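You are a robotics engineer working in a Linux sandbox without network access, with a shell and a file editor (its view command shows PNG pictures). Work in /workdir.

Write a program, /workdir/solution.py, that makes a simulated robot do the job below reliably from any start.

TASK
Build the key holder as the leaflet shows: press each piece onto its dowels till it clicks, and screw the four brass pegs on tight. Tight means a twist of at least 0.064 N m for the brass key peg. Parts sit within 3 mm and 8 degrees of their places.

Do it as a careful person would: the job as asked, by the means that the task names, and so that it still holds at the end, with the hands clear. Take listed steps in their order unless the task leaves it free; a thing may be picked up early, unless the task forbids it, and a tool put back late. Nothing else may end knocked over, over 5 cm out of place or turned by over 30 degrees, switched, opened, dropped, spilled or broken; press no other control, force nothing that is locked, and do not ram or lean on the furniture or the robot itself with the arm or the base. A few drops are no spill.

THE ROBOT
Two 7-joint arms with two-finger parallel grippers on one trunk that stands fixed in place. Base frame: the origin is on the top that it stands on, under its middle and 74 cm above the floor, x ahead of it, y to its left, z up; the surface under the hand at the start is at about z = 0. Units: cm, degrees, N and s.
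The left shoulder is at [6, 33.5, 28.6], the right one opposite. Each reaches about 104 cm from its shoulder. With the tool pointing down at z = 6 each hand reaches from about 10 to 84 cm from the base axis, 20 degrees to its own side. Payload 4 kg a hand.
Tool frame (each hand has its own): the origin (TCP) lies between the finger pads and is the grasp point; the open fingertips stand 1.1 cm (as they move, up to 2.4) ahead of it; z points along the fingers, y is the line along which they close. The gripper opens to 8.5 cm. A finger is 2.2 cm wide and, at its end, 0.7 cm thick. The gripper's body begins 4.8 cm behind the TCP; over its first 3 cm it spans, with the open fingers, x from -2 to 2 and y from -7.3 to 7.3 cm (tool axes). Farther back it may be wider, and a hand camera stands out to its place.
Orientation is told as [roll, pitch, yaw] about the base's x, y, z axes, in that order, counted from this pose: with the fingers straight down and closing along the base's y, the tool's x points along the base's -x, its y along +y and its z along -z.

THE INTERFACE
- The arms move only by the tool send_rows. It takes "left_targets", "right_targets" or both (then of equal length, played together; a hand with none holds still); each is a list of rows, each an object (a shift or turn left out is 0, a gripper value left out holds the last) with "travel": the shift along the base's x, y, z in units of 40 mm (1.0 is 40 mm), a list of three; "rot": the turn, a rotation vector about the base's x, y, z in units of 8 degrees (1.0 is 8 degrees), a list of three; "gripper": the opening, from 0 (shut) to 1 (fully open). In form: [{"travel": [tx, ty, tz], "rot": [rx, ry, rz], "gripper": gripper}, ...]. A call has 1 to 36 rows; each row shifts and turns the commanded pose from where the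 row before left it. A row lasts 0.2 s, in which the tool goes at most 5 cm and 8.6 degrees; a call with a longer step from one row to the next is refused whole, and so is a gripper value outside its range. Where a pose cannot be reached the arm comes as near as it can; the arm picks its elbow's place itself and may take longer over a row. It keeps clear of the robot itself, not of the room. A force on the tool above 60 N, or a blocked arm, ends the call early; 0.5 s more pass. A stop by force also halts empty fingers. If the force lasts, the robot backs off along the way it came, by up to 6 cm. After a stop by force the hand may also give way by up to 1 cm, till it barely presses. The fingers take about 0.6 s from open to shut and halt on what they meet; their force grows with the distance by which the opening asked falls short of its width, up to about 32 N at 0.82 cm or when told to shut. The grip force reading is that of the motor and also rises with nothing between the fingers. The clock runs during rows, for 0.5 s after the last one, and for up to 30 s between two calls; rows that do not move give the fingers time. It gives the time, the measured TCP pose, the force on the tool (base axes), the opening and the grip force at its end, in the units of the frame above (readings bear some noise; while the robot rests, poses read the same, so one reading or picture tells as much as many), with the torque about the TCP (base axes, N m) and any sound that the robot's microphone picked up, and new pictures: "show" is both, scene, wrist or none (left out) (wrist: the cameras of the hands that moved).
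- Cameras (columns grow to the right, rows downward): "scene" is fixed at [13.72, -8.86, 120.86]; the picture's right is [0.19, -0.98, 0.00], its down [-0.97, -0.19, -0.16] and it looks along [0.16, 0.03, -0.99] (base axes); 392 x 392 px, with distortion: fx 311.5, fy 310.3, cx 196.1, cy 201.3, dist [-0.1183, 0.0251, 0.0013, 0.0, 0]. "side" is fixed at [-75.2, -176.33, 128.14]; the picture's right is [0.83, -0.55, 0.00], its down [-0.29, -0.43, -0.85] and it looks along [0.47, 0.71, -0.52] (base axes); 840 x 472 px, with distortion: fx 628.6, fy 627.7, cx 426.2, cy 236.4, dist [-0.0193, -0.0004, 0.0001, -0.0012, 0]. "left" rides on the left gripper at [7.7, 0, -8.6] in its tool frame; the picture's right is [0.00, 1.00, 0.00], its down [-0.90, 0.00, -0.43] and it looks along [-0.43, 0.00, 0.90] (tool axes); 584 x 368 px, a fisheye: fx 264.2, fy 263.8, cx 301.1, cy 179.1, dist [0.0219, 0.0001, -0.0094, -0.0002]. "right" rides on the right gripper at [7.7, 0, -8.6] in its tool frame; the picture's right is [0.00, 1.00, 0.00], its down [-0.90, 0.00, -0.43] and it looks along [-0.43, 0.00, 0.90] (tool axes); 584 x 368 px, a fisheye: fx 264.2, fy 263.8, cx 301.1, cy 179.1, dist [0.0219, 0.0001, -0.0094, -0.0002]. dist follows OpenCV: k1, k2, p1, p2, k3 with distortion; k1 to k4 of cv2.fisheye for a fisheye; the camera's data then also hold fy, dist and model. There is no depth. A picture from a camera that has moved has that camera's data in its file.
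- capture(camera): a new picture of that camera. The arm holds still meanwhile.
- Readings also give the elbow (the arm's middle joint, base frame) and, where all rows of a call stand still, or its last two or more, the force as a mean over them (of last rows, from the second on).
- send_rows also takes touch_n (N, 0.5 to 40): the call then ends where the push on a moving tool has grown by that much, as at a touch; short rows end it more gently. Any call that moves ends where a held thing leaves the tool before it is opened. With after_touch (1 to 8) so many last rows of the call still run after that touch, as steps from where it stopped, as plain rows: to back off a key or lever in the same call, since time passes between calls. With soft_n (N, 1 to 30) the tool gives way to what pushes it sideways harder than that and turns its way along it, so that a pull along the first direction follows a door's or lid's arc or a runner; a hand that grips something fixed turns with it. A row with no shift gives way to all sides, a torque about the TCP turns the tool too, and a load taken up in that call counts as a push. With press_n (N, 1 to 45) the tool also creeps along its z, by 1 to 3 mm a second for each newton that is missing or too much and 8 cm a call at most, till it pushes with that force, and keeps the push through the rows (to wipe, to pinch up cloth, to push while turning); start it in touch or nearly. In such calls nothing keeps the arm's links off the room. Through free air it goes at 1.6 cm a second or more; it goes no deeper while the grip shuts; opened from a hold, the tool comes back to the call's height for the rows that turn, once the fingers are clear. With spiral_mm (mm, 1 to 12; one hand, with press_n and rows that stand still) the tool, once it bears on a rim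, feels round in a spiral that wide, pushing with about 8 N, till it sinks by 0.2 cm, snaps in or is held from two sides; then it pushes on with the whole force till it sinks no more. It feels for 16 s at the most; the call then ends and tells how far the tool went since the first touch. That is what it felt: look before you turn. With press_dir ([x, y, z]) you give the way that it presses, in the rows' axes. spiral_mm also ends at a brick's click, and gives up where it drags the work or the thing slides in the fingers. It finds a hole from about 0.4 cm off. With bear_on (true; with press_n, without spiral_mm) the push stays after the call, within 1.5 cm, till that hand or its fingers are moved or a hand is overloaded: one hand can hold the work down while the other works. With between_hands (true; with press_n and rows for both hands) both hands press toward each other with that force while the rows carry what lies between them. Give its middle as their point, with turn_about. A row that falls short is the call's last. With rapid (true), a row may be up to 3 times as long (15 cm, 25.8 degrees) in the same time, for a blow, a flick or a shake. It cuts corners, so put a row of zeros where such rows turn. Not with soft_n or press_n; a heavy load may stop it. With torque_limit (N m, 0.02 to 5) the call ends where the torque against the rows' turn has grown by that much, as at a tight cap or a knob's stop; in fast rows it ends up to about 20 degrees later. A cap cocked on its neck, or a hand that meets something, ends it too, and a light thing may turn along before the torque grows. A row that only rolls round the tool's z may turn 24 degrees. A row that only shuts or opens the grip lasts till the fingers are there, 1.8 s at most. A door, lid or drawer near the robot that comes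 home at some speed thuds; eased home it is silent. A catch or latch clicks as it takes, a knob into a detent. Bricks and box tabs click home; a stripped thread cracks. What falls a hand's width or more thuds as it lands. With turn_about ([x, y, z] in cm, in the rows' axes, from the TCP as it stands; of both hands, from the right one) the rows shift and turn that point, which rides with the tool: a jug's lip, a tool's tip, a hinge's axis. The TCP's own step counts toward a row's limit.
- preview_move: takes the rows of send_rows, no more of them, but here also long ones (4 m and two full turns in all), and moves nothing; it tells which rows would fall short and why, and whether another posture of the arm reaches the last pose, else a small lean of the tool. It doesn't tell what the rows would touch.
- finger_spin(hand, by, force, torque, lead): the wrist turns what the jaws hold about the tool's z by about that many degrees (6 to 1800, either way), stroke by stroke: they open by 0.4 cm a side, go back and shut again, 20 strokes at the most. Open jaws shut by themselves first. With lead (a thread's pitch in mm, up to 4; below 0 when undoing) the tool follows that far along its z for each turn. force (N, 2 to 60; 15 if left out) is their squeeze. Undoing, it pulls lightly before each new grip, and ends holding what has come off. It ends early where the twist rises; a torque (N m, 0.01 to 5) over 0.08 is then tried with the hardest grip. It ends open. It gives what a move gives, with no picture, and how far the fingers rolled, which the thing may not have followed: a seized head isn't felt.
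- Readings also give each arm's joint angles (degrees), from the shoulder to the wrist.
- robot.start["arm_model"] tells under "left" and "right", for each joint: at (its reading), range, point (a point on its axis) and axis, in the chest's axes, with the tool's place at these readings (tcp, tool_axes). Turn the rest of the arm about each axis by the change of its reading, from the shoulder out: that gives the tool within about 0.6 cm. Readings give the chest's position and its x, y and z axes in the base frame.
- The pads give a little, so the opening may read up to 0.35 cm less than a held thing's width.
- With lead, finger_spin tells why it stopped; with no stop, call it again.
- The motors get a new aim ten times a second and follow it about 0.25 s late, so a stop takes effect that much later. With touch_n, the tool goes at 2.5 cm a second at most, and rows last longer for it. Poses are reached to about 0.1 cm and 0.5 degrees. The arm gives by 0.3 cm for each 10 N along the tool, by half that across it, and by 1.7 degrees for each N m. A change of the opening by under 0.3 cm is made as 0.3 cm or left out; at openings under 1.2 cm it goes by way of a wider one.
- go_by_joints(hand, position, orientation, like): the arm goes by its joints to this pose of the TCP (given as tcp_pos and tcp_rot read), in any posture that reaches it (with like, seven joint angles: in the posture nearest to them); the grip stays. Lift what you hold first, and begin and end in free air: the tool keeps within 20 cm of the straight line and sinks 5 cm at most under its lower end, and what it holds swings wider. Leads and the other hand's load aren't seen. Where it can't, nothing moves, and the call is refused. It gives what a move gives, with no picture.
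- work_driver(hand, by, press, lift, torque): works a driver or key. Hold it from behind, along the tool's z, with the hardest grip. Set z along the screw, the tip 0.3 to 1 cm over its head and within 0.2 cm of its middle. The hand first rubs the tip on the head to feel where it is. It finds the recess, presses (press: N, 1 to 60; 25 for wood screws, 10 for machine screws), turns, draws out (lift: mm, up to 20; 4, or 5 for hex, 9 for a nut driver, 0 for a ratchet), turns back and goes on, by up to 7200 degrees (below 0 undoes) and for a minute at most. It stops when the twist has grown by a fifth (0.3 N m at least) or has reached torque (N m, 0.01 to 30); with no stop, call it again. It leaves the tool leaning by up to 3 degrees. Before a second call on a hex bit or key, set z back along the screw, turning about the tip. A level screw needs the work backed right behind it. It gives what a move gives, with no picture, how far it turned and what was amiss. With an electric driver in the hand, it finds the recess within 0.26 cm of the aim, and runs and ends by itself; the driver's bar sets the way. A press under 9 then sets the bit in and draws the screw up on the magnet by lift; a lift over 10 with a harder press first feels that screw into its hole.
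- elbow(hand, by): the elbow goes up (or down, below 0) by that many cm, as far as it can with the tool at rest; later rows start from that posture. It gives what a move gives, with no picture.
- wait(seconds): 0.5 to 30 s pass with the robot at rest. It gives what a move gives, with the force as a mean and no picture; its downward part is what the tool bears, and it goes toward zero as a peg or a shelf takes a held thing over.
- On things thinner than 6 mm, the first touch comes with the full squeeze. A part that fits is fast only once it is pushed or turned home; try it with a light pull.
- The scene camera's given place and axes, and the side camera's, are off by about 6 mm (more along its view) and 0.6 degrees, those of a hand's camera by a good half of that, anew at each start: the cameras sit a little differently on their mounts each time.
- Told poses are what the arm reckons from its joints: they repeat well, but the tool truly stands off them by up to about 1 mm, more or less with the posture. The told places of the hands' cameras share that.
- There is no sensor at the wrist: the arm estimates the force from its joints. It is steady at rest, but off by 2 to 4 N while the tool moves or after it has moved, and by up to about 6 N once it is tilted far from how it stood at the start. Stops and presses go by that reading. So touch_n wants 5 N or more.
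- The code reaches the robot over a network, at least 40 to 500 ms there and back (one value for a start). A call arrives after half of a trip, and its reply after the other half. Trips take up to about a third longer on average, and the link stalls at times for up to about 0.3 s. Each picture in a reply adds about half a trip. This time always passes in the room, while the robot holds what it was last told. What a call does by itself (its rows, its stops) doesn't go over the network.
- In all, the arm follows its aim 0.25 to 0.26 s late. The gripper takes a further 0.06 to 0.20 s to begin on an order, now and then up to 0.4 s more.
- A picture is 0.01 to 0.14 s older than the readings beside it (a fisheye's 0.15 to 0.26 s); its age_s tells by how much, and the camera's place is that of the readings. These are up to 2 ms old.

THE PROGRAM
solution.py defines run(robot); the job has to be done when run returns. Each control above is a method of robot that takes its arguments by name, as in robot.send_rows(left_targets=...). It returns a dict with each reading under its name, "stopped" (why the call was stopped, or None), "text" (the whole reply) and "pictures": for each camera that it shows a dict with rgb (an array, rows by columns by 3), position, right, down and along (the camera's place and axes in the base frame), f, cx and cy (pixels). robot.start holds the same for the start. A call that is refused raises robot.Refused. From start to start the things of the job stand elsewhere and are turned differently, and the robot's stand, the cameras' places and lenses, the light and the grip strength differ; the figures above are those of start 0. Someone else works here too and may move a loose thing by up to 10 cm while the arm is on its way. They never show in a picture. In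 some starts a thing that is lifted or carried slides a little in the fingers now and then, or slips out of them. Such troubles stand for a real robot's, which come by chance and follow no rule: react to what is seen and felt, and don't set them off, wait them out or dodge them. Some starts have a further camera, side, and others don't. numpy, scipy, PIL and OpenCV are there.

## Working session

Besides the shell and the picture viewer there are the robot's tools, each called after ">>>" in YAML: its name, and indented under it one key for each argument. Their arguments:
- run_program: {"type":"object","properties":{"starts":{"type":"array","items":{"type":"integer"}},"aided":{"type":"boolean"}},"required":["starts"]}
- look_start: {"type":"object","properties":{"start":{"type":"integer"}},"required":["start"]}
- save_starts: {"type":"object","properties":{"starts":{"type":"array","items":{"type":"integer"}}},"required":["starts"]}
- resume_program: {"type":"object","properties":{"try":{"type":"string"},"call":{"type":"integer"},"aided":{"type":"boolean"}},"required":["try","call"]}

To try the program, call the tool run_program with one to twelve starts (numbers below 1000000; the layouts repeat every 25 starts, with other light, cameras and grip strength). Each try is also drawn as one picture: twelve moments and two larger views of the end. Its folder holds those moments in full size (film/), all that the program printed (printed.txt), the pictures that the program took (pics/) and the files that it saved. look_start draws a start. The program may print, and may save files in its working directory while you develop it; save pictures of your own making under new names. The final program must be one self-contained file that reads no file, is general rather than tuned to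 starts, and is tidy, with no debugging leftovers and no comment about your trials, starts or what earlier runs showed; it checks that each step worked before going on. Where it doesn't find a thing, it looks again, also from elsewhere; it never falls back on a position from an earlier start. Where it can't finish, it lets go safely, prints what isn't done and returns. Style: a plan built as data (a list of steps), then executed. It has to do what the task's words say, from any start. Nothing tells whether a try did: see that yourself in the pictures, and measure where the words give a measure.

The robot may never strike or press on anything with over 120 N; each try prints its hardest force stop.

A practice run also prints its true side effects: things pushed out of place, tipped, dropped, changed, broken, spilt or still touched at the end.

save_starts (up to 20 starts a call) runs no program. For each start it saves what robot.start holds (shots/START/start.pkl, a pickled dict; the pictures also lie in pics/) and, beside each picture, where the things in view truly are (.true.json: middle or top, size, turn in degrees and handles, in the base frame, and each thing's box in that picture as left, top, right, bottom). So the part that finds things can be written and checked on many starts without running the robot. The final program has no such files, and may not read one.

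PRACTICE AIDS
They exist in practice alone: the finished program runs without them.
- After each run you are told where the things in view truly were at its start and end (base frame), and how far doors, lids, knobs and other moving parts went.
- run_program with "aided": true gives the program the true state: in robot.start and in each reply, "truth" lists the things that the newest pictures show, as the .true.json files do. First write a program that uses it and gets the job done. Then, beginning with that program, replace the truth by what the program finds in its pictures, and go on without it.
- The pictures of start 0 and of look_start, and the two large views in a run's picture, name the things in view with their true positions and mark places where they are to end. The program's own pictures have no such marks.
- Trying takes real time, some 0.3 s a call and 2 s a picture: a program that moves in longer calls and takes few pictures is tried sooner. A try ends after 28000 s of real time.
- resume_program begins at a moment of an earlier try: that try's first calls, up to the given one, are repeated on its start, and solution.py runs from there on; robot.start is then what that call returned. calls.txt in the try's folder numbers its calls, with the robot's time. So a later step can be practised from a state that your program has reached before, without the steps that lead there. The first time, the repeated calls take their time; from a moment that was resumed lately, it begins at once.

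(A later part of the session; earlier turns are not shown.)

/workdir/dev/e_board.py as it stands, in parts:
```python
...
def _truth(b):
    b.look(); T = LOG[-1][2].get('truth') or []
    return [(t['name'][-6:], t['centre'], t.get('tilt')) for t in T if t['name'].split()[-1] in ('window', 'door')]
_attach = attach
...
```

```bash
cd /workdir; for r in 3019 4 11; do echo == $r; grep "TEST disp\|TEST righ\|board 0\.\|batten" runs/049_start$r/notes.txt | sed 's/array(//g; s/  */ /g' | awk '/board 0/{ if ($5>best){best=$5; line=$0}; n++; if(n==3){print line; n=0; best=0}; next} {print}' | sed "s/('window', //; s/('e door', //" | cut -c1-135; done
```

```text
== 3019
 295 c170 p33 board 0.81 [0.01 0.16 0.18 0.06] [ 0.07 0.04 -0.15]
 295 c171 p34 TEST righted [[47.2, 11.5, 0.8], 0), [39.1, -7.5, 2.0], 0)]
 364 c217 p40 TEST displaced by door -53 0.7 [[30.0, -7.8, 3.1], 3), [38.6, -7.9, 2.8], 3)]
 368 c220 p41 board 0.81 [1.75 0.79 0.12 0.87] [-0.41 -0.27 -1.14]
 368 c220 p41 PRINT The board lies on a batten.
 386 c232 p42 board 0.82 [0.86 0.13 0.44 1.01] [-0.03 0.13 -0.08]
 386 c232 p42 PRINT The board lies on a batten.
 405 c243 p43 board 0.81 [-0.06 0.15 0.29 0.13] [ 0.13 0.16 -0.09]
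 405 c244 p44 TEST righted [[30.5, -7.4, 2.0], 0), [39.1, -7.4, 2.0], 0)]
 520 c298 p49 board 0.79 [-0.06 0.13 0.27 0.12] [ 0.1 0.14 -0.05]
 520 c299 p50 TEST righted [[30.5, -7.4, 2.0], 0), [39.1, -7.4, 2.0], 0)]
 713 c369 p60 TEST displaced by brass peg -112 0.7 [[29.9, -7.1, 2.6], 2), [38.5, -7.1, 2.3], 2)]
 718 c372 p61 board 0.82 [0.81 0.14 1.12 1.64] [-0.59 0.46 0.07]
 718 c372 p61 PRINT The board lies on a batten.
 737 c384 p62 board 0.81 [-0.06 0.12 0.24 0.09] [ 0.1 0.11 -0.21]
 737 c385 p63 TEST righted [[30.5, -7.4, 2.0], 0), [39.1, -7.4, 2.0], 0)]
 990 c477 p71 board 0.78 [-0.07 0.14 0.27 0.1 ] [ 0.09 0.11 -0.49]
 990 c478 p72 TEST righted [[30.5, -7.4, 2.0], 0), [39.1, -7.5, 2.0], 0)]
1173 c541 p82 TEST displaced by brass peg -67 1.0 [[29.4, -7.4, 2.5], 2), [38.0, -7.4, 2.3], 2)]
1177 c544 p83 board 0.80 [0.94 0.17 0.38 0.98] [-1.1 0.05 0.12]
1177 c544 p83 PRINT The board lies on a batten.
1196 c556 p84 board 0.79 [-0.05 0.15 0.26 0.1 ] [ 0.11 0.15 -0.12]
1196 c557 p85 TEST righted [[30.5, -7.4, 2.0], 0), [39.1, -7.4, 2.0], 0)]
1387 c618 p90 TEST displaced by brass peg -3 0.9 [[30.4, -8.3, 2.8], 2), [39.0, -8.3, 2.8], 2)]
1391 c621 p91 board 0.80 [0.97 1.15 0.22 0.08] [-0.02 -0.86 -0.05]
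1391 c621 p91 PRINT The board lies on a batten.
1409 c632 p92 board 0.79 [0.89 1.09 0.27 0.11] [ 0.06 0.08 -0.54]
1409 c632 p92 PRINT The board lies on a batten.
1426 c644 p93 board 0.80 [0.87 1.06 0.25 0.11] [ 0.12 0.07 -0.43]
1426 c644 p93 PRINT The board lies on a batten.
1438 c653 p94 TEST righted [[30.5, -7.4, 2.0], 0), [39.1, -7.4, 2.0], 0)]
1535 c718 p101 TEST displaced by pestle 360 1.0 [[30.2, -8.2, 2.9], 2), [38.8, -8.6, 2.8], 2)]
1539 c721 p102 board 0.82 [1.25 0.78 0.06 0.43] [-0.02 -0.78 -2.08]
1539 c721 p102 PRINT The board lies on a batten.
1557 c732 p103 board 0.82 [0.87 0.88 0.07 0.06] [ 0.01 -0.06 -0.33]
1557 c732 p103 PRINT The board lies on a batten.
1574 c743 p104 board 0.83 [-0.06 -0.04 0.09 0.07] [-0.11 -0. 0.06]
1574 c744 p105 TEST righted [[30.4, -7.4, 2.0], 0), [39.0, -7.4, 2.0], 0)]
1635 c785 p109 TEST displaced by pot 154 0.5 [[30.5, -7.4, 2.0], 0), [39.1, -7.4, 2.0], 0)]
1638 c788 p110 board 0.76 [0.01 0.15 0.16 0.06] [ 0.07 0.12 -0.32]
1638 c789 p111 TEST righted [[30.5, -7.4, 2.0], 0), [39.1, -7.4, 2.0], 0)]
1665 c805 p113 board 0.76 [0.01 0.15 0.17 0.06] [ 0.07 0.11 -0.37]
1665 c806 p114 TEST righted [[30.5, -7.4, 2.0], 0), [39.1, -7.4, 2.0], 0)]
1744 c841 p119 board 0.74 [0.05 0.17 0.15 0.07] [ 0.09 0.1 -0.36]
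1744 c842 p120 TEST righted [[30.5, -7.4, 2.0], 0), [39.1, -7.5, 2.0], 0)]
2016 c1006 p141 TEST displaced by pot 165 0.5 [[30.8, -6.9, 2.5], 3), [39.4, -6.8, 2.8], 3)]
2025 c1011 p142 board 0.79 [0.04 0.99 1.67 0.93] [0.32 0.53 0.8 ]
2025 c1011 p142 PRINT The board lies on a batten.
2041 c1022 p143 board 0.79 [0.04 0.15 0.16 0.08] [ 0.02 0.04 -0.11]
2041 c1023 p144 TEST righted [[30.5, -7.5, 2.0], 0), [39.1, -7.5, 2.0], 0)]
2178 c1119 p154 board 0.25 [0.6 0.53 0.67 0.72] [-0.39 1.18 -5.81]
2178 c1120 p155 TEST righted [[30.5, -7.4, 2.0], 0), [39.1, -7.5, 2.0], 0)]
2361 c1231 p165 TEST displaced by shelf 122 0.8 [[30.6, -7.5, 2.0], 0), [39.2, -7.5, 2.0], 0)]
2365 c1234 p166 board 0.24 [-0.32 -0.3 -0.13 -0.14] [-0.68 0.88 -7.72]
2365 c1235 p167 TEST righted [[30.6, -7.5, 2.0], 0), [39.2, -7.5, 2.0], 0)]
2449 c1281 p175 board 0.24 [-0.42 -0.68 -0.41 -0.2 ] [-1.04 0.78 -7.85]
2449 c1282 p176 TEST righted [[30.5, -7.4, 2.0], 0), [39.1, -7.4, 2.0], 0)]
2551 c1329 p184 board 0.24 [0.07 0.27 0.47 0.31] [-0.41 1.21 -7.39]
2551 c1330 p185 TEST righted [[30.5, -7.4, 2.0], 0), [39.1, -7.4, 2.0], 0)]
2646 c1377 p193 board 0.24 [0.8 0.6 0.99 1.14] [-0.16 1.23 -5.2 ]
2646 c1378 p194 TEST righted [[30.5, -7.4, 2.0], 0), [39.1, -7.4, 2.0], 0)]
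2759 c1428 p202 board 0.24 [0.36 0.42 0.45 0.4 ] [-0.36 1.14 -7.47]
2759 c1429 p203 TEST righted [[30.5, -7.4, 2.0], 0), [39.1, -7.4, 2.0], 0)]
2908 c1496 p212 board 0.25 [ 0.23 -0.12 0.38 0.66] [-0.43 1.2 -7.39]
2908 c1497 p213 TEST righted [[30.5, -7.4, 2.0], 0), [39.1, -7.4, 2.0], 0)]
3088 c1592 p225 board 0.24 [0.13 0.31 0.44 0.29] [-0.44 1.22 -8.29]
3088 c1593 p226 TEST righted [[30.5, -7.4, 2.0], 0), [39.1, -7.4, 2.0], 0)]
3216 c1650 p233 board 0.25 [-0.29 -0.19 -0.14 -0.22] [-0.75 0.81 -6.38]
3216 c1651 p234 TEST righted [[30.4, -7.4, 2.0], 0), [39.0, -7.4, 2.0], 0)]
3347 c1705 p239 board 0.24 [ 0.43 -0.1 0.17 0.58] [-0.46 1.15 -7.38]
3347 c1706 p240 TEST righted [[30.5, -7.4, 2.0], 0), [39.1, -7.4, 2.0], 0)]
3434 c1751 p246 board 0.23 [-0.06 0.25 0.02 -0.23] [-0.68 0.78 -7.65]
3434 c1752 p247 TEST righted [[30.5, -7.4, 2.0], 0), [39.1, -7.4, 2.0], 0)]
3573 c1811 p253 board 0.22 [0.18 0.37 0.44 0.3 ] [-0.47 1.13 -7.82]
3573 c1812 p254 TEST righted [[30.5, -7.4, 2.0], 0), [39.1, -7.4, 2.0], 0)]
3668 c1855 p258 board 0.24 [0.07 0.3 0.41 0.23] [-0.49 0.93 -7.5 ]
3668 c1856 p259 TEST righted [[30.5, -7.4, 2.0], 0), [39.1, -7.4, 2.0], 0)]
3798 c1918 p265 board 0.24 [0.38 0.48 0.49 0.41] [-0.36 1.16 -7.37]
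3798 c1919 p266 TEST righted [[30.5, -7.4, 2.0], 0), [39.1, -7.4, 2.0], 0)]
3926 c1980 p271 board 0.24 [ 0.32 -0.18 0.22 0.6 ] [-0.43 1.15 -7.38]
3926 c1981 p272 TEST righted [[30.5, -7.4, 2.0], 0), [39.1, -7.4, 2.0], 0)]
4027 c2023 p276 board 0.24 [ 0. -0.14 0.14 0.24] [-0.52 1.26 -8. ]
4027 c2024 p277 TEST righted [[30.5, -7.4, 2.0], 0), [39.1, -7.4, 2.0], 0)]
4119 c2062 p281 board 0.24 [-0.15 0.05 0.24 0.09] [-0.62 0.79 -8.03]
4119 c2063 p282 TEST righted [[30.5, -7.4, 2.0], 0), [39.1, -7.5, 2.0], 0)]
4269 c2126 p288 board 0.24 [0.04 0. 0.38 0.4 ] [-0.55 0.91 -7.42]
4269 c2127 p289 TEST righted [[30.4, -7.4, 2.0], 0), [39.0, -7.4, 2.0], 0)]
== 4
 217 c118 p25 TEST displaced by window 17 1.0 [[36.4, 45.6, 0.8], 0), [39.4, -3.3, 2.8], 2)]
 220 c121 p26 board 0.82 [1. 1.13 0.12 0.02] [ 0.3 -1.26 1.14]
 220 c121 p26 PRINT The board lies on a batten.
 237 c133 p27 board 0.82 [0.01 0.14 0.14 0.04] [ 0.15 -0. 0.2 ]
 237 c134 p28 TEST righted [[36.4, 45.6, 0.8], 0), [39.1, -2.4, 2.0], 0)]
 662 c293 p40 TEST displaced by brass peg -66 0.4 [[30.0, -2.5, 2.5], 2), [38.6, -2.5, 2.2], 2)]
 666 c296 p41 board 0.80 [0.95 0.16 0.3 0.92] [-0.4 -0.04 -0.29]
 666 c296 p41 PRINT The board lies on a batten.
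 684 c308 p42 board 0.81 [-0.03 0.14 0.18 0.04] [ 0.19 -0.06 0.09]
 684 c309 p43 TEST righted [[30.5, -2.5, 2.0], 0), [39.1, -2.5, 2.0], 0)]
 899 c382 p49 TEST displaced by brass peg -99 1.0 [[29.4, -2.4, 2.6], 2), [38.0, -2.4, 2.3], 2)]
 903 c385 p50 board 0.81 [0.88 0.12 0.36 0.96] [-1.02 -0.02 -0.09]
 903 c385 p50 PRINT The board lies on a batten.
 921 c396 p51 board 0.80 [-0.03 0.14 0.16 0.02] [ 0.17 -0. 0.11]
 921 c397 p52 TEST righted [[30.5, -2.4, 2.0], 0), [39.1, -2.4, 2.0], 0)]
1026 c454 p59 board 0.79 [-0.05 0.14 0.2 0.05] [ 0.12 0.03 -0.03]
1026 c455 p60 TEST righted [[30.5, -2.4, 2.0], 0), [39.1, -2.4, 2.0], 0)]
1164 c496 p64 TEST displaced by brass peg -18 0.4 [[30.5, -2.9, 2.8], 2), [39.1, -3.0, 2.8], 2)]
1168 c499 p65 board 0.81 [0.92 1.07 0.14 0.02] [ 0.15 -0.56 -0.48]
1168 c499 p65 PRINT The board lies on a batten.
1184 c510 p66 board 0.82 [0.93 1.08 0.15 0.03] [ 0.19 -0.31 -0.59]
1184 c510 p66 PRINT The board lies on a batten.
1201 c522 p67 board 0.82 [0.91 1.08 0.17 0.03] [ 0.21 -0.3 -0.59]
1201 c522 p67 PRINT The board lies on a batten.
1214 c531 p68 TEST righted [[30.5, -2.6, 2.8], 2), [39.1, -2.8, 2.8], 2)]
1267 c571 p72 TEST displaced by sieve 71 1.1 [[31.4, -2.8, 3.2], 3), [40.0, -2.9, 3.5], 3)]
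1270 c574 p73 board 0.81 [0.91 2.02 0.91 0.05] [ 1.2 -0.42 -0.6 ]
1270 c574 p73 PRINT The board lies on a batten.
1288 c587 p74 board 0.81 [0.92 1.05 0.11 0.02] [ 0.15 -0.24 0.43]
1288 c587 p74 PRINT The board lies on a batten.
1304 c598 p75 board 0.80 [0.92 1.06 0.12 0.01] [ 0.15 -0.1 0.37]
1304 c598 p75 PRINT The board lies on a batten.
1315 c607 p76 TEST righted [[30.6, -2.4, 2.8], 2), [39.2, -2.3, 2.8], 2)]
1501 c729 p90 TEST displaced by stove -149 1.1 [[30.0, -1.7, 2.6], 2), [38.6, -1.8, 2.3], 2)]
1504 c732 p91 board 0.79 [0.79 0.06 1.01 1.58] [-0.6 0.82 -0.71]
1504 c732 p91 PRINT The board lies on a batten.
1522 c743 p92 board 0.79 [-0.07 0.05 0.13 0.03] [-0.04 0.01 -0.12]
1522 c744 p93 TEST righted [[30.6, -2.4, 2.0], 0), [39.2, -2.4, 2.0], 0)]
1615 c814 p100 TEST displaced by ledge -64 0.6 [[30.5, -2.9, 2.8], 2), [39.1, -2.9, 2.8], 2)]
1619 c817 p101 board 0.35 [0.4 0.27 0.16 0.25] [-1.51 -0.62 0.07]
1619 c818 p102 TEST righted [[30.5, -2.9, 2.8], 2), [39.1, -2.9, 2.8], 2)]
1743 c887 p111 board 0.35 [0.43 0.27 0.13 0.26] [-1.5 -0.63 0.1 ]
1743 c888 p112 TEST righted [[30.5, -2.9, 2.8], 2), [39.1, -2.9, 2.8], 2)]
1813 c932 p117 TEST displaced by shelf 192 0.8 [[30.4, -2.1, 2.2], 2), [39.0, -2.1, 2.2], 2)]
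1817 c935 p118 board 0.75 [-0.08 0.06 1.05 0.94] [-0.16 0.43 -0.15]
1817 c935 p118 PRINT The board lies on a batten.
1835 c947 p119 board 0.75 [-0.07 0.1 1.05 0.91] [-0.14 0.23 -0.31]
1835 c947 p119 PRINT The board lies on a batten.
1849 c958 p120 board 0.31 [1.91 1.94 1.25 1.22] [ 1.17 -1.06 -0.07]
1849 c959 p121 TEST righted [[30.4, -2.5, 2.0], 0), [39.0, -2.5, 2.0], 0)]
1928 c1011 p127 board 0.30 [1.94 1.9 1.23 1.26] [ 1.21 -1.09 -0.13]
1928 c1012 p128 TEST righted [[30.5, -2.5, 2.0], 0), [39.1, -2.5, 2.0], 0)]
2053 c1089 p136 board 0.30 [ 0.36 -0.28 0.31 0.81] [ 1.27 -0.31 0.94]
2053 c1090 p137 TEST righted [[30.5, -2.5, 2.0], 0), [39.1, -2.5, 2.0], 0)]
== 11
 426 c233 p41 TEST displaced by door -27 0.9 [[30.0, -8.2, 3.0], 3), [38.6, -8.5, 2.8], 3)]
 430 c236 p42 board 0.86 [1.51 0.69 0.01 0.65] [-0.18 -0.64 -2.08]
 430 c236 p42 PRINT The board lies on a batten.
 448 c247 p43 board 0.86 [ 0.01 -0.02 0.05 0.08] [ 0.1 0.09 -0.04]
 448 c248 p44 TEST righted [[30.5, -7.4, 2.0], 0), [39.1, -7.4, 2.0], 0)]
 536 c298 p50 board 0.85 [ 0.03 -0.02 0.05 0.09] [ 0.01 0.14 -0.05]
 536 c299 p51 TEST righted [[30.4, -7.4, 2.0], 0), [39.0, -7.4, 2.0], 0)]
 682 c341 p55 TEST displaced by brass peg -102 0.7 [[30.5, -7.1, 2.6], 2), [39.1, -7.0, 2.5], 2)]
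 687 c344 p56 board 0.82 [0.73 0.32 1.07 1.39] [-0.15 0.23 0.67]
 687 c344 p56 PRINT The board lies on a batten.
 706 c357 p57 board 0.81 [-0.04 0.1 0.19 0.08] [-0.01 -0.07 0.22]
 706 c358 p58 TEST righted [[30.5, -7.4, 2.0], 0), [39.1, -7.4, 2.0], 0)]
 844 c421 p65 board 0.80 [-0.03 0.13 0.22 0.1 ] [-0.02 0.01 0.01]
 844 c422 p66 TEST righted [[30.5, -7.4, 2.0], 0), [39.1, -7.4, 2.0], 0)]
 987 c464 p70 TEST displaced by brass peg -141 0.8 [[30.2, -6.5, 2.6], 2), [38.8, -6.3, 2.3], 2)]
 992 c467 p71 board 0.66 [0.98 0.95 1.22 1.24] [-0.57 0.76 1.19]
 992 c467 p71 PRINT The board lies on a batten.
1012 c478 p72 board 0.82 [0.74 0.16 1.09 1.54] [-0.28 0.14 1.34]
1012 c478 p72 PRINT The board lies on a batten.
1029 c489 p73 board 0.81 [0.73 0.15 1.06 1.52] [-0.22 0.08 1.22]
1029 c489 p73 PRINT The board lies on a batten.
1044 c499 p74 TEST righted [[30.5, -7.3, 2.5], 2), [39.1, -7.1, 2.3], 2)]
1120 c536 p80 board 0.82 [0.67 0.15 1.09 1.49] [-0.14 0.12 0.76]
1120 c536 p80 PRINT The board lies on a batten.
1139 c548 p81 board 0.83 [0.65 0.14 1.07 1.47] [-0.12 0.08 0.66]
1139 c548 p81 PRINT The board lies on a batten.
1157 c559 p82 board 0.83 [-0.04 0.13 1.12 0.99] [-0. 0.02 0.28]
1157 c559 p82 PRINT The board lies on a batten.
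1170 c568 p83 TEST righted [[30.5, -7.4, 2.0], 0), [39.1, -7.4, 2.0], 0)]
1218 c601 p88 board 0.79 [-0.06 0.15 0.25 0.09] [-0.01 -0.11 0.1 ]
1218 c602 p89 TEST righted [[30.5, -7.5, 2.0], 0), [39.1, -7.5, 2.0], 0)]
1541 c700 p98 TEST displaced by brass peg -8 0.6 [[30.4, -8.3, 2.8], 2), [39.0, -8.4, 2.8], 2)]
1545 c703 p99 board 0.83 [0.94 1.12 0.2 0.06] [ 0.02 -0.92 -0.54]
1545 c703 p99 PRINT The board lies on a batten.
1568 c718 p100 board 0.81 [0.93 1.09 0.21 0.08] [ 0.05 -0.5 -0.87]
1568 c718 p100 PRINT The board lies on a batten.
1586 c729 p101 board 0.81 [0.93 1.09 0.2 0.07] [ 0.07 -0.49 -0.83]
1586 c729 p101 PRINT The board lies on a batten.
1600 c739 p102 TEST righted [[30.5, -7.8, 2.8], 2), [39.1, -8.0, 2.8], 2)]
1676 c781 p108 board 0.81 [0.92 1.09 0.19 0.06] [ 0.1 -0.47 -0.83]
1676 c781 p108 PRINT The board lies on a batten.
1695 c794 p109 board 0.80 [0.92 1.08 0.18 0.05] [ 0.06 -0.46 -0.82]
1695 c794 p109 PRINT The board lies on a batten.
1715 c807 p110 board 0.81 [0.91 1.07 0.18 0.06] [ 0.07 -0.43 -0.77]
1715 c807 p110 PRINT The board lies on a batten.
1730 c818 p111 TEST righted [[30.5, -7.8, 2.8], 2), [39.1, -7.9, 2.8], 2)]
1772 c843 p116 board 0.81 [0.93 1.06 0.2 0.1 ] [ 0.07 -0.41 -0.79]
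1772 c843 p116 PRINT The board lies on a batten.
1791 c855 p117 board 0.81 [0.91 1.07 0.22 0.1 ] [ 0.07 -0.4 -0.79]
1791 c855 p117 PRINT The board lies on a batten.
1808 c866 p118 board 0.81 [0.9 1.06 0.21 0.08] [ 0.06 -0.37 -0.75]
1808 c866 p118 PRINT The board lies on a batten.
1825 c879 p119 TEST righted [[30.5, -7.6, 2.8], 2), [39.1, -7.8, 2.8], 2)]
2020 c985 p131 board 0.78 [-0.04 -0.04 0.04 0.04] [0.11 0.05 0.02]
2020 c986 p132 TEST righted [[30.6, -7.4, 2.0], 0), [39.2, -7.4, 2.0], 0)]
2093 c1035 p144 board 0.36 [0.08 0.39 0.97 0.72] [ 1.42 0.28 -0.36]
2093 c1036 p145 TEST righted [[30.5, -7.3, 2.2], 2), [39.1, -7.3, 2.2], 2)]
2173 c1085 p150 TEST displaced by pot 142 0.7 [[30.4, -7.3, 2.2], 2), [39.0, -7.3, 2.2], 2)]
2179 c1088 p151 board 0.77 [0.01 0. 0.97 0.97] [-0.02 0.25 -0.03]
2179 c1088 p151 PRINT The board lies on a batten.
2189 c1093 p152 TEST righted [[30.4, -7.3, 2.2], 2), [39.0, -7.3, 2.2], 2)]
2489 c1274 p173 TEST displaced by stove -128 0.7 [[30.4, -7.4, 2.0], 0), [39.0, -7.4, 2.0], 0)]
2494 c1277 p174 board 0.70 [-0.02 0.02 0.11 0.08] [-0.02 0.13 -0.08]
2494 c1278 p175 TEST righted [[30.4, -7.4, 2.0], 0), [39.0, -7.4, 2.0], 0)]
2546 c1312 p178 board 0.71 [-0.01 0.01 0.11 0.09] [-0.01 0.15 -0.05]
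2546 c1313 p179 TEST righted [[30.5, -7.4, 2.0], 0), [39.1, -7.4, 2.0], 0)]
2922 c1556 p209 board 0.32 [0.74 1.02 1.41 1.2 ] [0.7 0.72 0.41]
2922 c1557 p210 TEST righted [[30.5, -7.4, 2.0], 0), [39.1, -7.4, 2.0], 0)]
```

```bash
cd /workdir && ls && ls dev src src_v23 && wc -l src/*.py dev/final_v23.py && cp dev/final_v23.py solution.py && diff -ru src_v23 src | head -400
```

```text
__pycache__
dev
pics
runs
shots
solution.py
src
src_v13
src_v14
src_v15
src_v16
src_v17
src_v18
src_v19
src_v20
src_v21
src_v22
src_v23
start0
summ.py
summ2.py
dev:
base.py
build.sh
c.py
calls.py
dbg.py
dry.py
e1.py
e10.py
e11.py
e12.py
e13.py
e14.py
e15.py
e16.py
e2.py
e3.py
e4.py
e5.py
e6.py
e7.py
e8.py
e9.py
e_board.py
e_drop.py
e_peek.py
e_pull.py
final_v23.py
lib.py
mont.py
n.sh
pegs.pkl
resume.sh
runlib.py
show.py
sub.py
t1.py
t10.py
t100.py
t101.py
t102.py
t103.py
t104.py
t105.py
t11.py
t12.py
t13.py
t14.py
t15.py
t16.py
t17.py
t18.py
t19.py
t2.py
t20.py
t21.py
t22.py
t23.py
t24.py
t25.py
t26.py
t27.py
t28.py
t29.py
t3.py
t30.py
t31.py
t32.py
t33.py
t34.py
t35.py
t36.py
t37.py
t38.py
t39.py
t4.py
t40.py
t41.py
t42.py
t43.py
t44.py
t45.py
t46.py
t47.py
t5.py
t50.py
t51.py
t52.py
t53.py
t54.py
t55.py
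t56.py
t57.py
t58.py
t59.py
t6.py
t60.py
t61.py
t62.py
t63.py
t64.py
t65.py
t66.py
t67.py
t68.py
t69.py
t7.py
t70.py
t71.py
t72.py
t73.py
t74.py
t75.py
t76.py
t77.py
t78.py
t79.py
t8.py
t80.py
t81.py
t82.py
t83.py
t84.py
t85.py
t86.py
t87.py
t9.py
t90.py
t91.py
t92.py
t93.py
t94.py
t95.py
t96.py
t97.py
t98.py
t99.py
x_bear.py
x_log.py
x_resume.py

src:
a_geom.py
b_kit.py
bb_gripper.py
c_view.py
d_hand.py
e_room.py
ee_parts.py
f_bench.py
g_plan.py
h_take.py
i_fit.py
j_run.py

src_v23:
a_geom.py
b_kit.py
bb_gripper.py
c_view.py
d_hand.py
e_room.py
ee_parts.py
f_bench.py
g_plan.py
h_take.py
i_fit.py
j_run.py
   185 src/a_geom.py
   108 src/b_kit.py
    93 src/bb_gripper.py
   276 src/c_view.py
   241 src/d_hand.py
    94 src/e_room.py
   242 src/ee_parts.py
   341 src/f_bench.py
   257 src/g_plan.py
   196 src/h_take.py
   263 src/i_fit.py
    94 src/j_run.py
  2344 dev/final_v23.py
  4734 total
diff -ru src_v23/ee_parts.py src/ee_parts.py
--- src_v23/ee_parts.py	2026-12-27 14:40:45.956008686 +0000
+++ src/ee_parts.py	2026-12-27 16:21:27.451150687 +0000
@@ -17,6 +17,7 @@
     score: float = 1.0
     step: Step = None               # where it has been fitted
     fallen: bool = False            # whether it may be any way up
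+    stuck: bool = False             # whether it was let go because it did not come off the board
 
     @property
     def corners(self):
diff -ru src_v23/f_bench.py src/f_bench.py
--- src_v23/f_bench.py	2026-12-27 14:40:45.956120286 +0000
+++ src/f_bench.py	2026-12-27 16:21:27.452087898 +0000
@@ -20,6 +20,8 @@
         self.lost = {}              # for each kind, the part that went missing last
         self.doubted = []           # sightings that a closer look did not bear out
         self.shunned = []           # the hands and poses of moves that went wrong
+        self.fittings = {}          # for each step, the last move that was to fit its part
+        self.shaken = False         # whether such a move was broken off
 
     def other(self, hand):
         return self.hands[hand is self.hands[0]]
@@ -48,6 +50,9 @@
             mask &= ~view.hidden_by(body.corners, 0.2)
         return mask
 
+    def over_board(self, pose):
+        return BOARD.contains(apply(inverse(self.board), pose[:3, 3] * (1, 1, 0) + UP))
+
     def lose(self, part):
         self.parts.remove(part)
         self.lost[part.kind] = part
diff -ru src_v23/h_take.py src/h_take.py
--- src_v23/h_take.py	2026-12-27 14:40:45.956041816 +0000
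+++ src/h_take.py	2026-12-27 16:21:27.452267488 +0000
@@ -32,7 +32,7 @@
     """What a close picture shows of a part: at its place as it should rest, or else any way up, or else round about."""
     kind, mask = part.kind, bench.bare_top(view)
     seen = fit_part(view, kind, part.place, 1.5, mask)
-    if BOARD.contains(apply(inverse(bench.board), seen.pose[:3, 3] * (1, 1, 0) + UP)):
+    if bench.over_board(seen.pose):
         seen.score = 0.0
     if part.fallen or seen.score < SURE + 0.15:
         odd = fit_fallen(view, kind, part.pose, 2.5, mask, bench.ground())
diff -ru src_v23/i_fit.py src/i_fit.py
--- src_v23/i_fit.py	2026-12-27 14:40:45.956057306 +0000
+++ src/i_fit.py	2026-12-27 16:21:57.775089226 +0000
@@ -58,18 +58,21 @@
 
 
 def comes_off(bench, hand):
-    """Pulls lightly at the held part. The board lies loose in its frame: if it comes along, it is put back."""
-    pose, part, clicks, before = hand.pose, hand.holding, bench.link.clicks, bench.look(hand)
+    """Pulls lightly at a held part that may be on pins. The board lies loose in its frame: if it comes along, it is put back."""
+    pose, part, clicks = hand.pose, hand.holding, bench.link.clicks
+    if not bench.over_board(pose) or part.corners[:, 2].min() > BOARD_TOP + DOWEL_HEIGHT + 1.5:
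+        return True
+    before = bench.look(hand)
     before.free &= ~before.hidden_by(part.corners, 0.7)
-    points = raised(part.pose[:2, 3] + grid(*[np.arange(-7, 7, 0.1)] * 2), BOARD_TOP - 0.01)
+    points = raised(pose[:2, 3] + grid(*[np.arange(-7, 7, 0.1)] * 2), BOARD_TOP - 0.01)
     points = points[BOARD.contains(apply(inverse(bench.board), points)) & before.shows(before.project(points))]
     held_back = any(hand.move(shift(z=0.7) @ pose, 0.2, touch_n=10, rest=2)["stopped"] for _ in range(2))
     if not held_back and bench.link.clicks <= clicks:
         after = bench.look(hand)
         points = points[after.shows(after.project(points))][None]
-        stayed, followed = (np.abs(sample(after.image, view.project(points)) - sample(before.image, before.project(points))).mean()
-                            for view in (after, before))
-        if stayed < followed:
+        changes = (np.abs(sample(after.image, view.project(points)) - sample(before.image, before.project(points))).mean()
+                   for view in (after, before))
+        if not points.size or next(changes) < next(changes):
             return True
     hand.move(shift(z=-0.7) @ hand.pose, 0.15, touch_n=6)
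     return False
@@ -77,6 +80,8 @@
 
 def engage(bench, hand, seat, force, height):
     """Feels for the pins with the held part; says whether it has gone onto them, to this height over its seat or lower."""
+    if not comes_off(bench, hand):
+        return True
     goal, clicks = lower(bench, hand, seat), bench.link.clicks
 
     def on_pins():
@@ -224,8 +229,35 @@
 def attach(bench, move, step):
     """Fits the held part and checks the work."""
     hand, part = move.hand, move.hand.holding
+    bench.fittings[step], bench.shaken = move, True
     (screw_on if step.kind is PEG else press_on)(bench, move, step)
     part.pose, part.step = bench.board @ step.seat, step
     confirm(bench, hand, part)
+    bench.shaken = False
     if bench.link.popped:
         mend(bench, hand)
+
+
+def return_to(bench, part, step, board):
+    """Brings back the hand that put a part on this step's pins, and gives the move to take it again from a board in this pose."""
+    move = bench.fittings[step]
+    part.pose = board @ inverse(bench.board) @ move.target
+    bench.go(move.hand, move.hand.over(part.pose @ move.grip), move.width + SLACK)
+    return replace(move, opening=move.width + SLACK)
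+
+
+def right_board(bench, step):
+    """Looks whether the board has come to lie on a batten. If so, it is slid back into its frame by this step's part."""
+    hand, part = bench.fittings[step].hand, Part(step.kind, step.seat, fallen=True)
+    for _ in range(3):
+        view = bench.look_from(hand, bench.above(hand, apply(bench.board, (0, 6, 0)), 15, range(90, 271, 30)))
+        fit = view and max((fit_board(bench, view, z) for z in (0, 0.6, 1.2)), key=lambda fit: fit.support)
+        if not fit or fit.support < 0.5 or apply(fit.pose, raised(BOARD.outline))[:, 2].max() < 0.7:
+            return
+        print("The board lies on a batten.")
+        take(part, return_to(bench, part, step, fit.pose))
+        back = difference(hand.board @ inverse(fit.pose) @ hand.pose, hand.pose) * (1, 1, 0, 0, 0, 1)
+        back[:2] += 0.3 * unit(fit.pose[:2, 2])
+        hand.move(nudged(hand.pose, back), 0.1, 0.5, touch_n=10)
+        hand.release(SLACK)
+        hand.rise()
diff -ru src_v23/j_run.py src/j_run.py
--- src_v23/j_run.py	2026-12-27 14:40:45.956072236 +0000
+++ src/j_run.py	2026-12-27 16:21:57.776032847 +0000
@@ -9,24 +9,26 @@
 
 def advance(bench, step):
     """Makes one move with a part for this step."""
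-    part, move = approach(bench, step)
+    part = next((part for part in bench.loose(step.kind) if part.stuck and distance(part.pose, bench.board @ step.seat) < 1), None)
+    if part and step in bench.fittings:
+        part.stuck, move = False, return_to(bench, part, step, bench.board)
+    else:
+        part, move = approach(bench, step)
     if move.aim == "drag":
         return drag(bench, part, move)
     poses = [pose @ move.grip for pose in (part.pose, move.target) if pose is not None]
     try:
         take(part, move)
-        if distance(part.pose, bench.board @ step.seat) < 0.7 and part.upright and not comes_off(bench, move.hand):
-            print(f"The {step.kind.name} is fast on its seat already.")
-            part.pose, part.step = bench.board @ step.seat, step
-            move.hand.release(SLACK)
+        if move.aim == "fit":
+            attach(bench, move, step)
+        elif not comes_off(bench, move.hand):
+            raise Setback(f"the {step.kind.name} sticks to the board")
         elif move.aim == "hand over":
             hand_over(bench, part, step, move.hand)
         elif move.aim == "put away":
             put_away(bench, move.hand, step)
-        elif move.aim == "set down":
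-            set_down(bench, move.hand, move.target)
         else:
-            attach(bench, move, step)
+            set_down(bench, move.hand, move.target)
     except Setback:
         part.score = 0.0
         bench.shunned += [(move.hand, pose) for pose in poses]
@@ -40,6 +42,9 @@
             hand.holding.fallen = True
             bench.lose(hand.holding)
             hand.holding = None
+        if hand.holding and not comes_off(bench, hand):
+            hand.holding.fallen = hand.holding.stuck = True
+            hand.release(SLACK)
         hand.rise()
         if hand.holding:
             put_away(bench, hand, step)
@@ -56,6 +61,9 @@
         attempts[step] += 1
         try:
             recover(bench, step)
+            if bench.shaken and step is not plan[0]:
+                bench.shaken = False
+                right_board(bench, plan[plan.index(step) - 1])
             advance(bench, step)
         except (Setback, ValueError) as setback:
             print(f"Trying again, as {setback}.")
```

```bash
cd /workdir && cat src/i_fit.py src/j_run.py
```

```text
# ---------------------------------------------------------------------------------------------
# Fitting a part
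# ---------------------------------------------------------------------------------------------

def find_seat(bench, hand, view, seat):
    """Where the picture shows a seat, going by the board, its pins and the fitted parts."""
    bodies = [(solid, inverse(seat) @ bench.board @ pose) for solid, pose in bench.landmarks()]
    blockers = [(part.kind.solid, part.pose) for part in bench.parts if part.pose[2, 3] > BOARD_TOP + 0.5]
    return refine(view, bodies, hand.board @ inverse(bench.board) @ seat, (0.15, 0.15, 0.04, 0.3, 0.3, 0.4),
                  blockers=blockers, windows=(4, 3, 2, 1.5, 1, 0.8))


def line_up(bench, hand, seat):
    """The tool's pose that puts the held part on its seat, from a picture of both."""
    view, part, axes = bench.look(hand), hand.holding, hand.pose[:3, :3]
    free = refit(view, part, axes)
    starts = [part.pose, shifted_in_picture(view, part.pose, view.project(free.pose[:3, 3]) - view.project(part.pose[:3, 3]))]
    steady = max((polished(view, part.kind, pose, (0.2, 0.12, 0, 0, 0, 1), axes) for pose in starts), key=lambda fit: fit.support)
    slid = free.support > steady.support + (0.3 if part.kind is SHELF else 0.15) and np.abs(difference(free.pose, steady.pose) / (0.3, 0.3, 0.3, 3, 3, 3)).max() > 1
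    part.pose = free.pose if slid else steady.pose
    if part.kind is SIEVE and abs(mesh_angle(view, part.pose)) < 20:
        part.pose = spun(part.pose, mesh_angle(view, part.pose))
    hand.held = inverse(hand.pose) @ part.pose
    if slid or steady.support < 0.3:
        part.fallen = True
        raise Setback(f"the {part.kind.name} does not sit in the fingers as it was taken")
    found = find_seat(bench, hand, view, seat)
    if found.support < 0.35:
        raise Setback("the board is not to be made out")
    return found.pose @ inverse(hand.held)


def lower(bench, hand, seat):
    """Lines the held part up and lowers it, clear of close neighbours, till it bears; gives the tool's pose at the seat."""
    points = apply(seat, hand.holding.kind.solid.edges[:, :3])
    beside = [hull for hull in (Hull(part.corners) for part in bench.parts if part.step) if clearance(points, [hull]) < 0.4]
    aside = max([np.zeros(3), *raised(circle(0.3))], key=lambda step: clearance(points + step, beside))
    above = shift(z=max([BOARD_TOP + DOWEL_HEIGHT, *(hull.high[2] for hull in beside)]) - BOARD_TOP + 0.4) @ shift(*aside)
    pose = above @ hand.board @ inverse(bench.board) @ seat @ inverse(hand.held)
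    if not alike(hand.pose, pose):
        bench.go(hand, hand.over(pose))
    if hand.move(shift(z=0.6) @ pose, 1.0, touch_n=8)["stopped"]:
        raise Setback("the way down to the board is not free")
    hand.move(pose, 0.5, touch_n=8, rest=2)
    for _ in range(3):
        goal = line_up(bench, hand, seat)
        miss = difference(above @ goal, hand.pose)
        hand.settle(above @ goal)
        if np.linalg.norm(miss[:3]) < 0.4 and np.linalg.norm(miss[3:]) < 2:
            break
    close = shift(z=DOWEL_HEIGHT + 0.2) @ goal
    if not hand.move(shift(*aside) @ close, 0.4, touch_n=6)["stopped"]:
        hand.settle(close)
        hand.move(shift(z=-0.2) @ goal, 0.1, touch_n=6)
    return goal


def comes_off(bench, hand):
    """Pulls lightly at a held part that may be on pins. The board lies loose in its frame: if it comes along, it is put back."""
    pose, part, clicks = hand.pose, hand.holding, bench.link.clicks
    if not bench.over_board(pose) or part.corners[:, 2].min() > BOARD_TOP + DOWEL_HEIGHT + 1.5:
        return True
    before = bench.look(hand)
    before.free &= ~before.hidden_by(part.corners, 0.7)
    points = raised(pose[:2, 3] + grid(*[np.arange(-7, 7, 0.1)] * 2), BOARD_TOP - 0.01)
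    points = points[BOARD.contains(apply(inverse(bench.board), points)) & before.shows(before.project(points))]
    held_back = any(hand.move(shift(z=0.7) @ pose, 0.2, touch_n=10, rest=2)["stopped"] for _ in range(2))
    if not held_back and bench.link.clicks <= clicks:
        after = bench.look(hand)
        points = points[after.shows(after.project(points))][None]
        changes = (np.abs(sample(after.image, view.project(points)) - sample(before.image, before.project(points))).mean()
                   for view in (after, before))
        if not points.size or next(changes) < next(changes):
            return True
    hand.move(shift(z=-0.7) @ hand.pose, 0.15, touch_n=6)
    return False


def engage(bench, hand, seat, force, height):
    """Feels for the pins with the held part; says whether it has gone onto them, to this height over its seat or lower."""
    if not comes_off(bench, hand):
        return True
    goal, clicks = lower(bench, hand, seat), bench.link.clicks

    def on_pins():
        x, y, z = difference(hand.pose, goal)[:3]
        return bench.link.clicks > clicks or math.hypot(x, y) < 0.45 and -0.35 < z < height

    for _ in range(3):
        outcome = hand.play([{}] * 4, press_n=force, **({} if on_pins() else {"spiral_mm": 2.5}))["stopped"]
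        if on_pins():
            return True
        if "sank" not in (outcome or ""):
            break
    if not comes_off(bench, hand):
        return True
    hand.rise()
    return False


def caught(bench, hand, seat):
    """Takes the push off the held part, and feels whether its dowels hold it, on all sides that have no close neighbour."""
    pose, points = hand.pose, apply(seat, hand.holding.kind.solid.edges[:, :3])
    neighbours = [Hull(part.corners) for part in bench.parts if part.step]
    hand.move(shift(z=0.5) @ pose)
    for way in raised(circle(0.6, corners=4)) @ seat[:3, :3].T:
        if clearance(points + way / 2, neighbours) > 0:
            hand.move(shift(*way) @ pose, 0.07, touch_n=7, rest=1)
            if distance(hand.pose, pose) > 0.3:
                return False
    return True


def goes_on(bench, hand, seat):
    """Presses the held piece down as hard as the grip allows; says whether it is on its dowels."""
    clicks = bench.link.clicks
    if not engage(bench, hand, seat, 14, 0.3):
        return False
    if bench.link.clicks <= clicks:
        hand.play([{}] * 6, press_n=20)
    if bench.link.clicks > clicks or caught(bench, hand, seat) or not comes_off(bench, hand):
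        return True
    hand.rise()
    return False


def stays_on(bench, move, part):
    """Takes hold of a part on its seat again, and says whether it is fast."""
    part.fallen = True
    take(part, replace(move, opening=move.width + SLACK))
    return not comes_off(bench, move.hand)


def push_home(bench, hand, step):
    """Presses on the part's top with the shut fingers, till it clicks."""
    clicks = bench.link.clicks
    hand.grip(0)
    for (x, y), force in [((0, 0), 32), *((hole, 44) for hole in step.kind.holes)]:
        pose = hand.pose
        pose[:3, 3] = apply(hand.board @ step.seat, (x, y, step.kind.height / 2 + fingertip(0)))
        hand.move(hand.over(pose))
        hand.move(shift(z=1.4) @ pose, 1.0, touch_n=8)
        hand.move(shift(z=-0.3) @ pose, 0.2, touch_n=6)
        hand.play([{}] * 8, press_n=force)
        hand.rise()
        if bench.link.clicks > clicks:
            return


def press_on(bench, move, step):
    """Presses the held piece onto its dowels till it clicks. If no click is heard, a light pull tells whether it is fast."""
    hand, part, clicks = move.hand, move.hand.holding, bench.link.clicks
    if not any(goes_on(bench, hand, seat) for seat in (move.target, spun(move.target, -move.swing))):
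        part.fallen = True
        raise Setback(f"the {step.kind.name} does not find its dowels")
    part.pose[2, 3] = move.target[2, 3]
    hand.release(SLACK)
    hand.rise()
    if bench.link.clicks <= clicks:
        push_home(bench, hand, step)
    if bench.link.clicks <= clicks:
        if not stays_on(bench, move, part):
            raise Setback(f"the {step.kind.name} does not click home")
        hand.release(SLACK)
        hand.rise()


def tighten(bench, hand, swing):
    """Turns the held peg stroke by stroke and lets it go; says whether it has come tight."""
    start, rolled, stops = hand.pose, 0, 0
    start[:2, 3] = hand.holding.pose[:2, 3]
    hand.holding.fallen, hand.holding = True, None
    while rolled < 1800:
        reply = bench.link.call("finger_spin", hand=hand.name, by=swing, force=20, torque=0.12, lead=1.0)
        if hand.width < 0.5:
            raise Setback("the peg has come off its stud")
        rolled += reply["fingers rolled"]
        tight = "twist" in (reply["stopped"] or "")
        stops += bool(reply["stopped"])
        if tight and rolled > 900 or stops > 2:
            break
        hand.move(shift(z=-min(rolled, 1080) / 3600) @ start, swing=8.5)
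    hand.rise()
    return tight


def screw_on(bench, move, step):
    """Screws the held peg onto its stud till it is tight."""
    hand, part = move.hand, move.hand.holding
    if not any(engage(bench, hand, move.target, 8, 0.5) for _ in range(2)):
        raise Setback(f"the {step.kind.name} does not find its stud")
    for _ in range(3):
        if tighten(bench, hand, move.swing):
            return
        if not stays_on(bench, move, part):
            raise Setback(f"the {step.kind.name} does not take its thread")
    hand.release(SLACK)
    raise Impasse(f"a {step.kind.name} does not come tight")


def shows_seated(bench, hand, view, step):
    """Whether the picture shows the step's part on its seat."""
    seat = find_seat(bench, hand, view, bench.board @ step.seat).pose
    blockers = [(part.kind.solid, part.pose) for part in bench.parts if part.step and part.step is not step]
    fit = refine(view, [(step.kind.solid, np.eye(4))], seat, (0.2, 0.2, 0, 0, 0, 3), blockers=blockers)
    return fit.support > 0.35 and np.abs(difference(fit.pose, seat) / (0.3, 0.3, 0.3, 8, 8, 8)).max() < 1


def confirm(bench, hand, part):
    """Checks from where the hand is, and if need be from other sides, that a fitted part sits on its seat."""
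    others = (bench.look_from(hand, bench.above(hand, part.pose[:3, 3], 12, (twist, twist + 30))) for twist in (75, 165, 255))
    if not any(shows_seated(bench, hand, view, part.step) for view in filter(None, chain([bench.look(hand)], others))):
        part.step, part.fallen = None, True
        raise Setback(f"the {part.kind.name} does not sit on its seat")


def mend(bench, hand):
    """Presses the pieces down again after a pop, the nearest first, till there is a click for each of them."""
    pieces = [part for part in bench.parts if part.step and part.kind is not PEG]
    for part in sorted(pieces, key=lambda part: distance(part.pose, hand.pose)):
        if bench.link.clicks < len(pieces):
            confirm(bench, hand, part)
            push_home(bench, hand, part.step)
    bench.link.popped = False


def attach(bench, move, step):
    """Fits the held part and checks the work."""
    hand, part = move.hand, move.hand.holding
    bench.fittings[step], bench.shaken = move, True
    (screw_on if step.kind is PEG else press_on)(bench, move, step)
    part.pose, part.step = bench.board @ step.seat, step
    confirm(bench, hand, part)
    bench.shaken = False
    if bench.link.popped:
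        mend(bench, hand)


def return_to(bench, part, step, board):
    """Brings back the hand that put a part on this step's pins, and gives the move to take it again from a board in this pose."""
    move = bench.fittings[step]
    part.pose = board @ inverse(bench.board) @ move.target
    bench.go(move.hand, move.hand.over(part.pose @ move.grip), move.width + SLACK)
    return replace(move, opening=move.width + SLACK)


def right_board(bench, step):
    """Looks whether the board has come to lie on a batten. If so, it is slid back into its frame by this step's part."""
    hand, part = bench.fittings[step].hand, Part(step.kind, step.seat, fallen=True)
    for _ in range(3):
        view = bench.look_from(hand, bench.above(hand, apply(bench.board, (0, 6, 0)), 15, range(90, 271, 30)))
        fit = view and max((fit_board(bench, view, z) for z in (0, 0.6, 1.2)), key=lambda fit: fit.support)
        if not fit or fit.support < 0.5 or apply(fit.pose, raised(BOARD.outline))[:, 2].max() < 0.7:
            return
        print("The board lies on a batten.")
        take(part, return_to(bench, part, step, fit.pose))
        back = difference(hand.board @ inverse(fit.pose) @ hand.pose, hand.pose) * (1, 1, 0, 0, 0, 1)
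        back[:2] += 0.3 * unit(fit.pose[:2, 2])
        hand.move(nudged(hand.pose, back), 0.1, 0.5, touch_n=10)
        hand.release(SLACK)
        hand.rise()


# ---------------------------------------------------------------------------------------------
# Carrying out the plan
# ---------------------------------------------------------------------------------------------

ATTEMPTS = 30


def advance(bench, step):
    """Makes one move with a part for this step."""
    part = next((part for part in bench.loose(step.kind) if part.stuck and distance(part.pose, bench.board @ step.seat) < 1), None)
    if part and step in bench.fittings:
        part.stuck, move = False, return_to(bench, part, step, bench.board)
    else:
        part, move = approach(bench, step)
    if move.aim == "drag":
        return drag(bench, part, move)
    poses = [pose @ move.grip for pose in (part.pose, move.target) if pose is not None]
    try:
        take(part, move)
        if move.aim == "fit":
            attach(bench, move, step)
        elif not comes_off(bench, move.hand):
            raise Setback(f"the {step.kind.name} sticks to the board")
        elif move.aim == "hand over":
            hand_over(bench, part, step, move.hand)
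        elif move.aim == "put away":
            put_away(bench, move.hand, step)
        else:
            set_down(bench, move.hand, move.target)
    except Setback:
        part.score = 0.0
        bench.shunned += [(move.hand, pose) for pose in poses]
        raise


def recover(bench, step):
    """Leaves both hands empty and clear of the work."""
    for hand in bench.hands:
        if hand.holding and hand.width < 0.5:
            hand.holding.fallen = True
            bench.lose(hand.holding)
            hand.holding = None
        if hand.holding and not comes_off(bench, hand):
            hand.holding.fallen = hand.holding.stuck = True
            hand.release(SLACK)
        hand.rise()
        if hand.holding:
            put_away(bench, hand, step)


def carry_out(bench, plan):
    """Works through the steps in their order; one that has come undone is taken up again."""
    attempts = dict.fromkeys(plan, 0)
    while step := next((step for step in plan if step in bench.pending()), None):
        if attempts[step] == ATTEMPTS:
            raise Impasse(f"the {step.kind.name} could not be fitted")
        if attempts[step] == 0:
            bench.shunned.clear()
        attempts[step] += 1
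        try:
            recover(bench, step)
            if bench.shaken and step is not plan[0]:
                bench.shaken = False
                right_board(bench, plan[plan.index(step) - 1])
            advance(bench, step)
        except (Setback, ValueError) as setback:
            print(f"Trying again, as {setback}.")


def stand_clear(bench, step):
    """Sets down what is still held, and takes both hands away from the work."""
    for _ in range(3):
        with suppress(Setback):
            recover(bench, step)
            for hand in bench.hands:
                bench.make_way(hand, apply(bench.board, raised(BOARD.outline)))
            return


def run(robot):
    bench = Bench(robot)
    try:
        get_bearings(bench)
        survey(bench)
        carry_out(bench, PLAN)
    except (Impasse, Setback) as reason:
        print(f"Stopping, as {reason}.")
    left = bench.pending()
    if bench.table is not None:
        stand_clear(bench, (left or PLAN)[0])
    undone = ", ".join(f"{step.kind.name} (page {step.page})" for step in left)
    print(f"Not done: {undone}." if left else "The key holder is built.")
```

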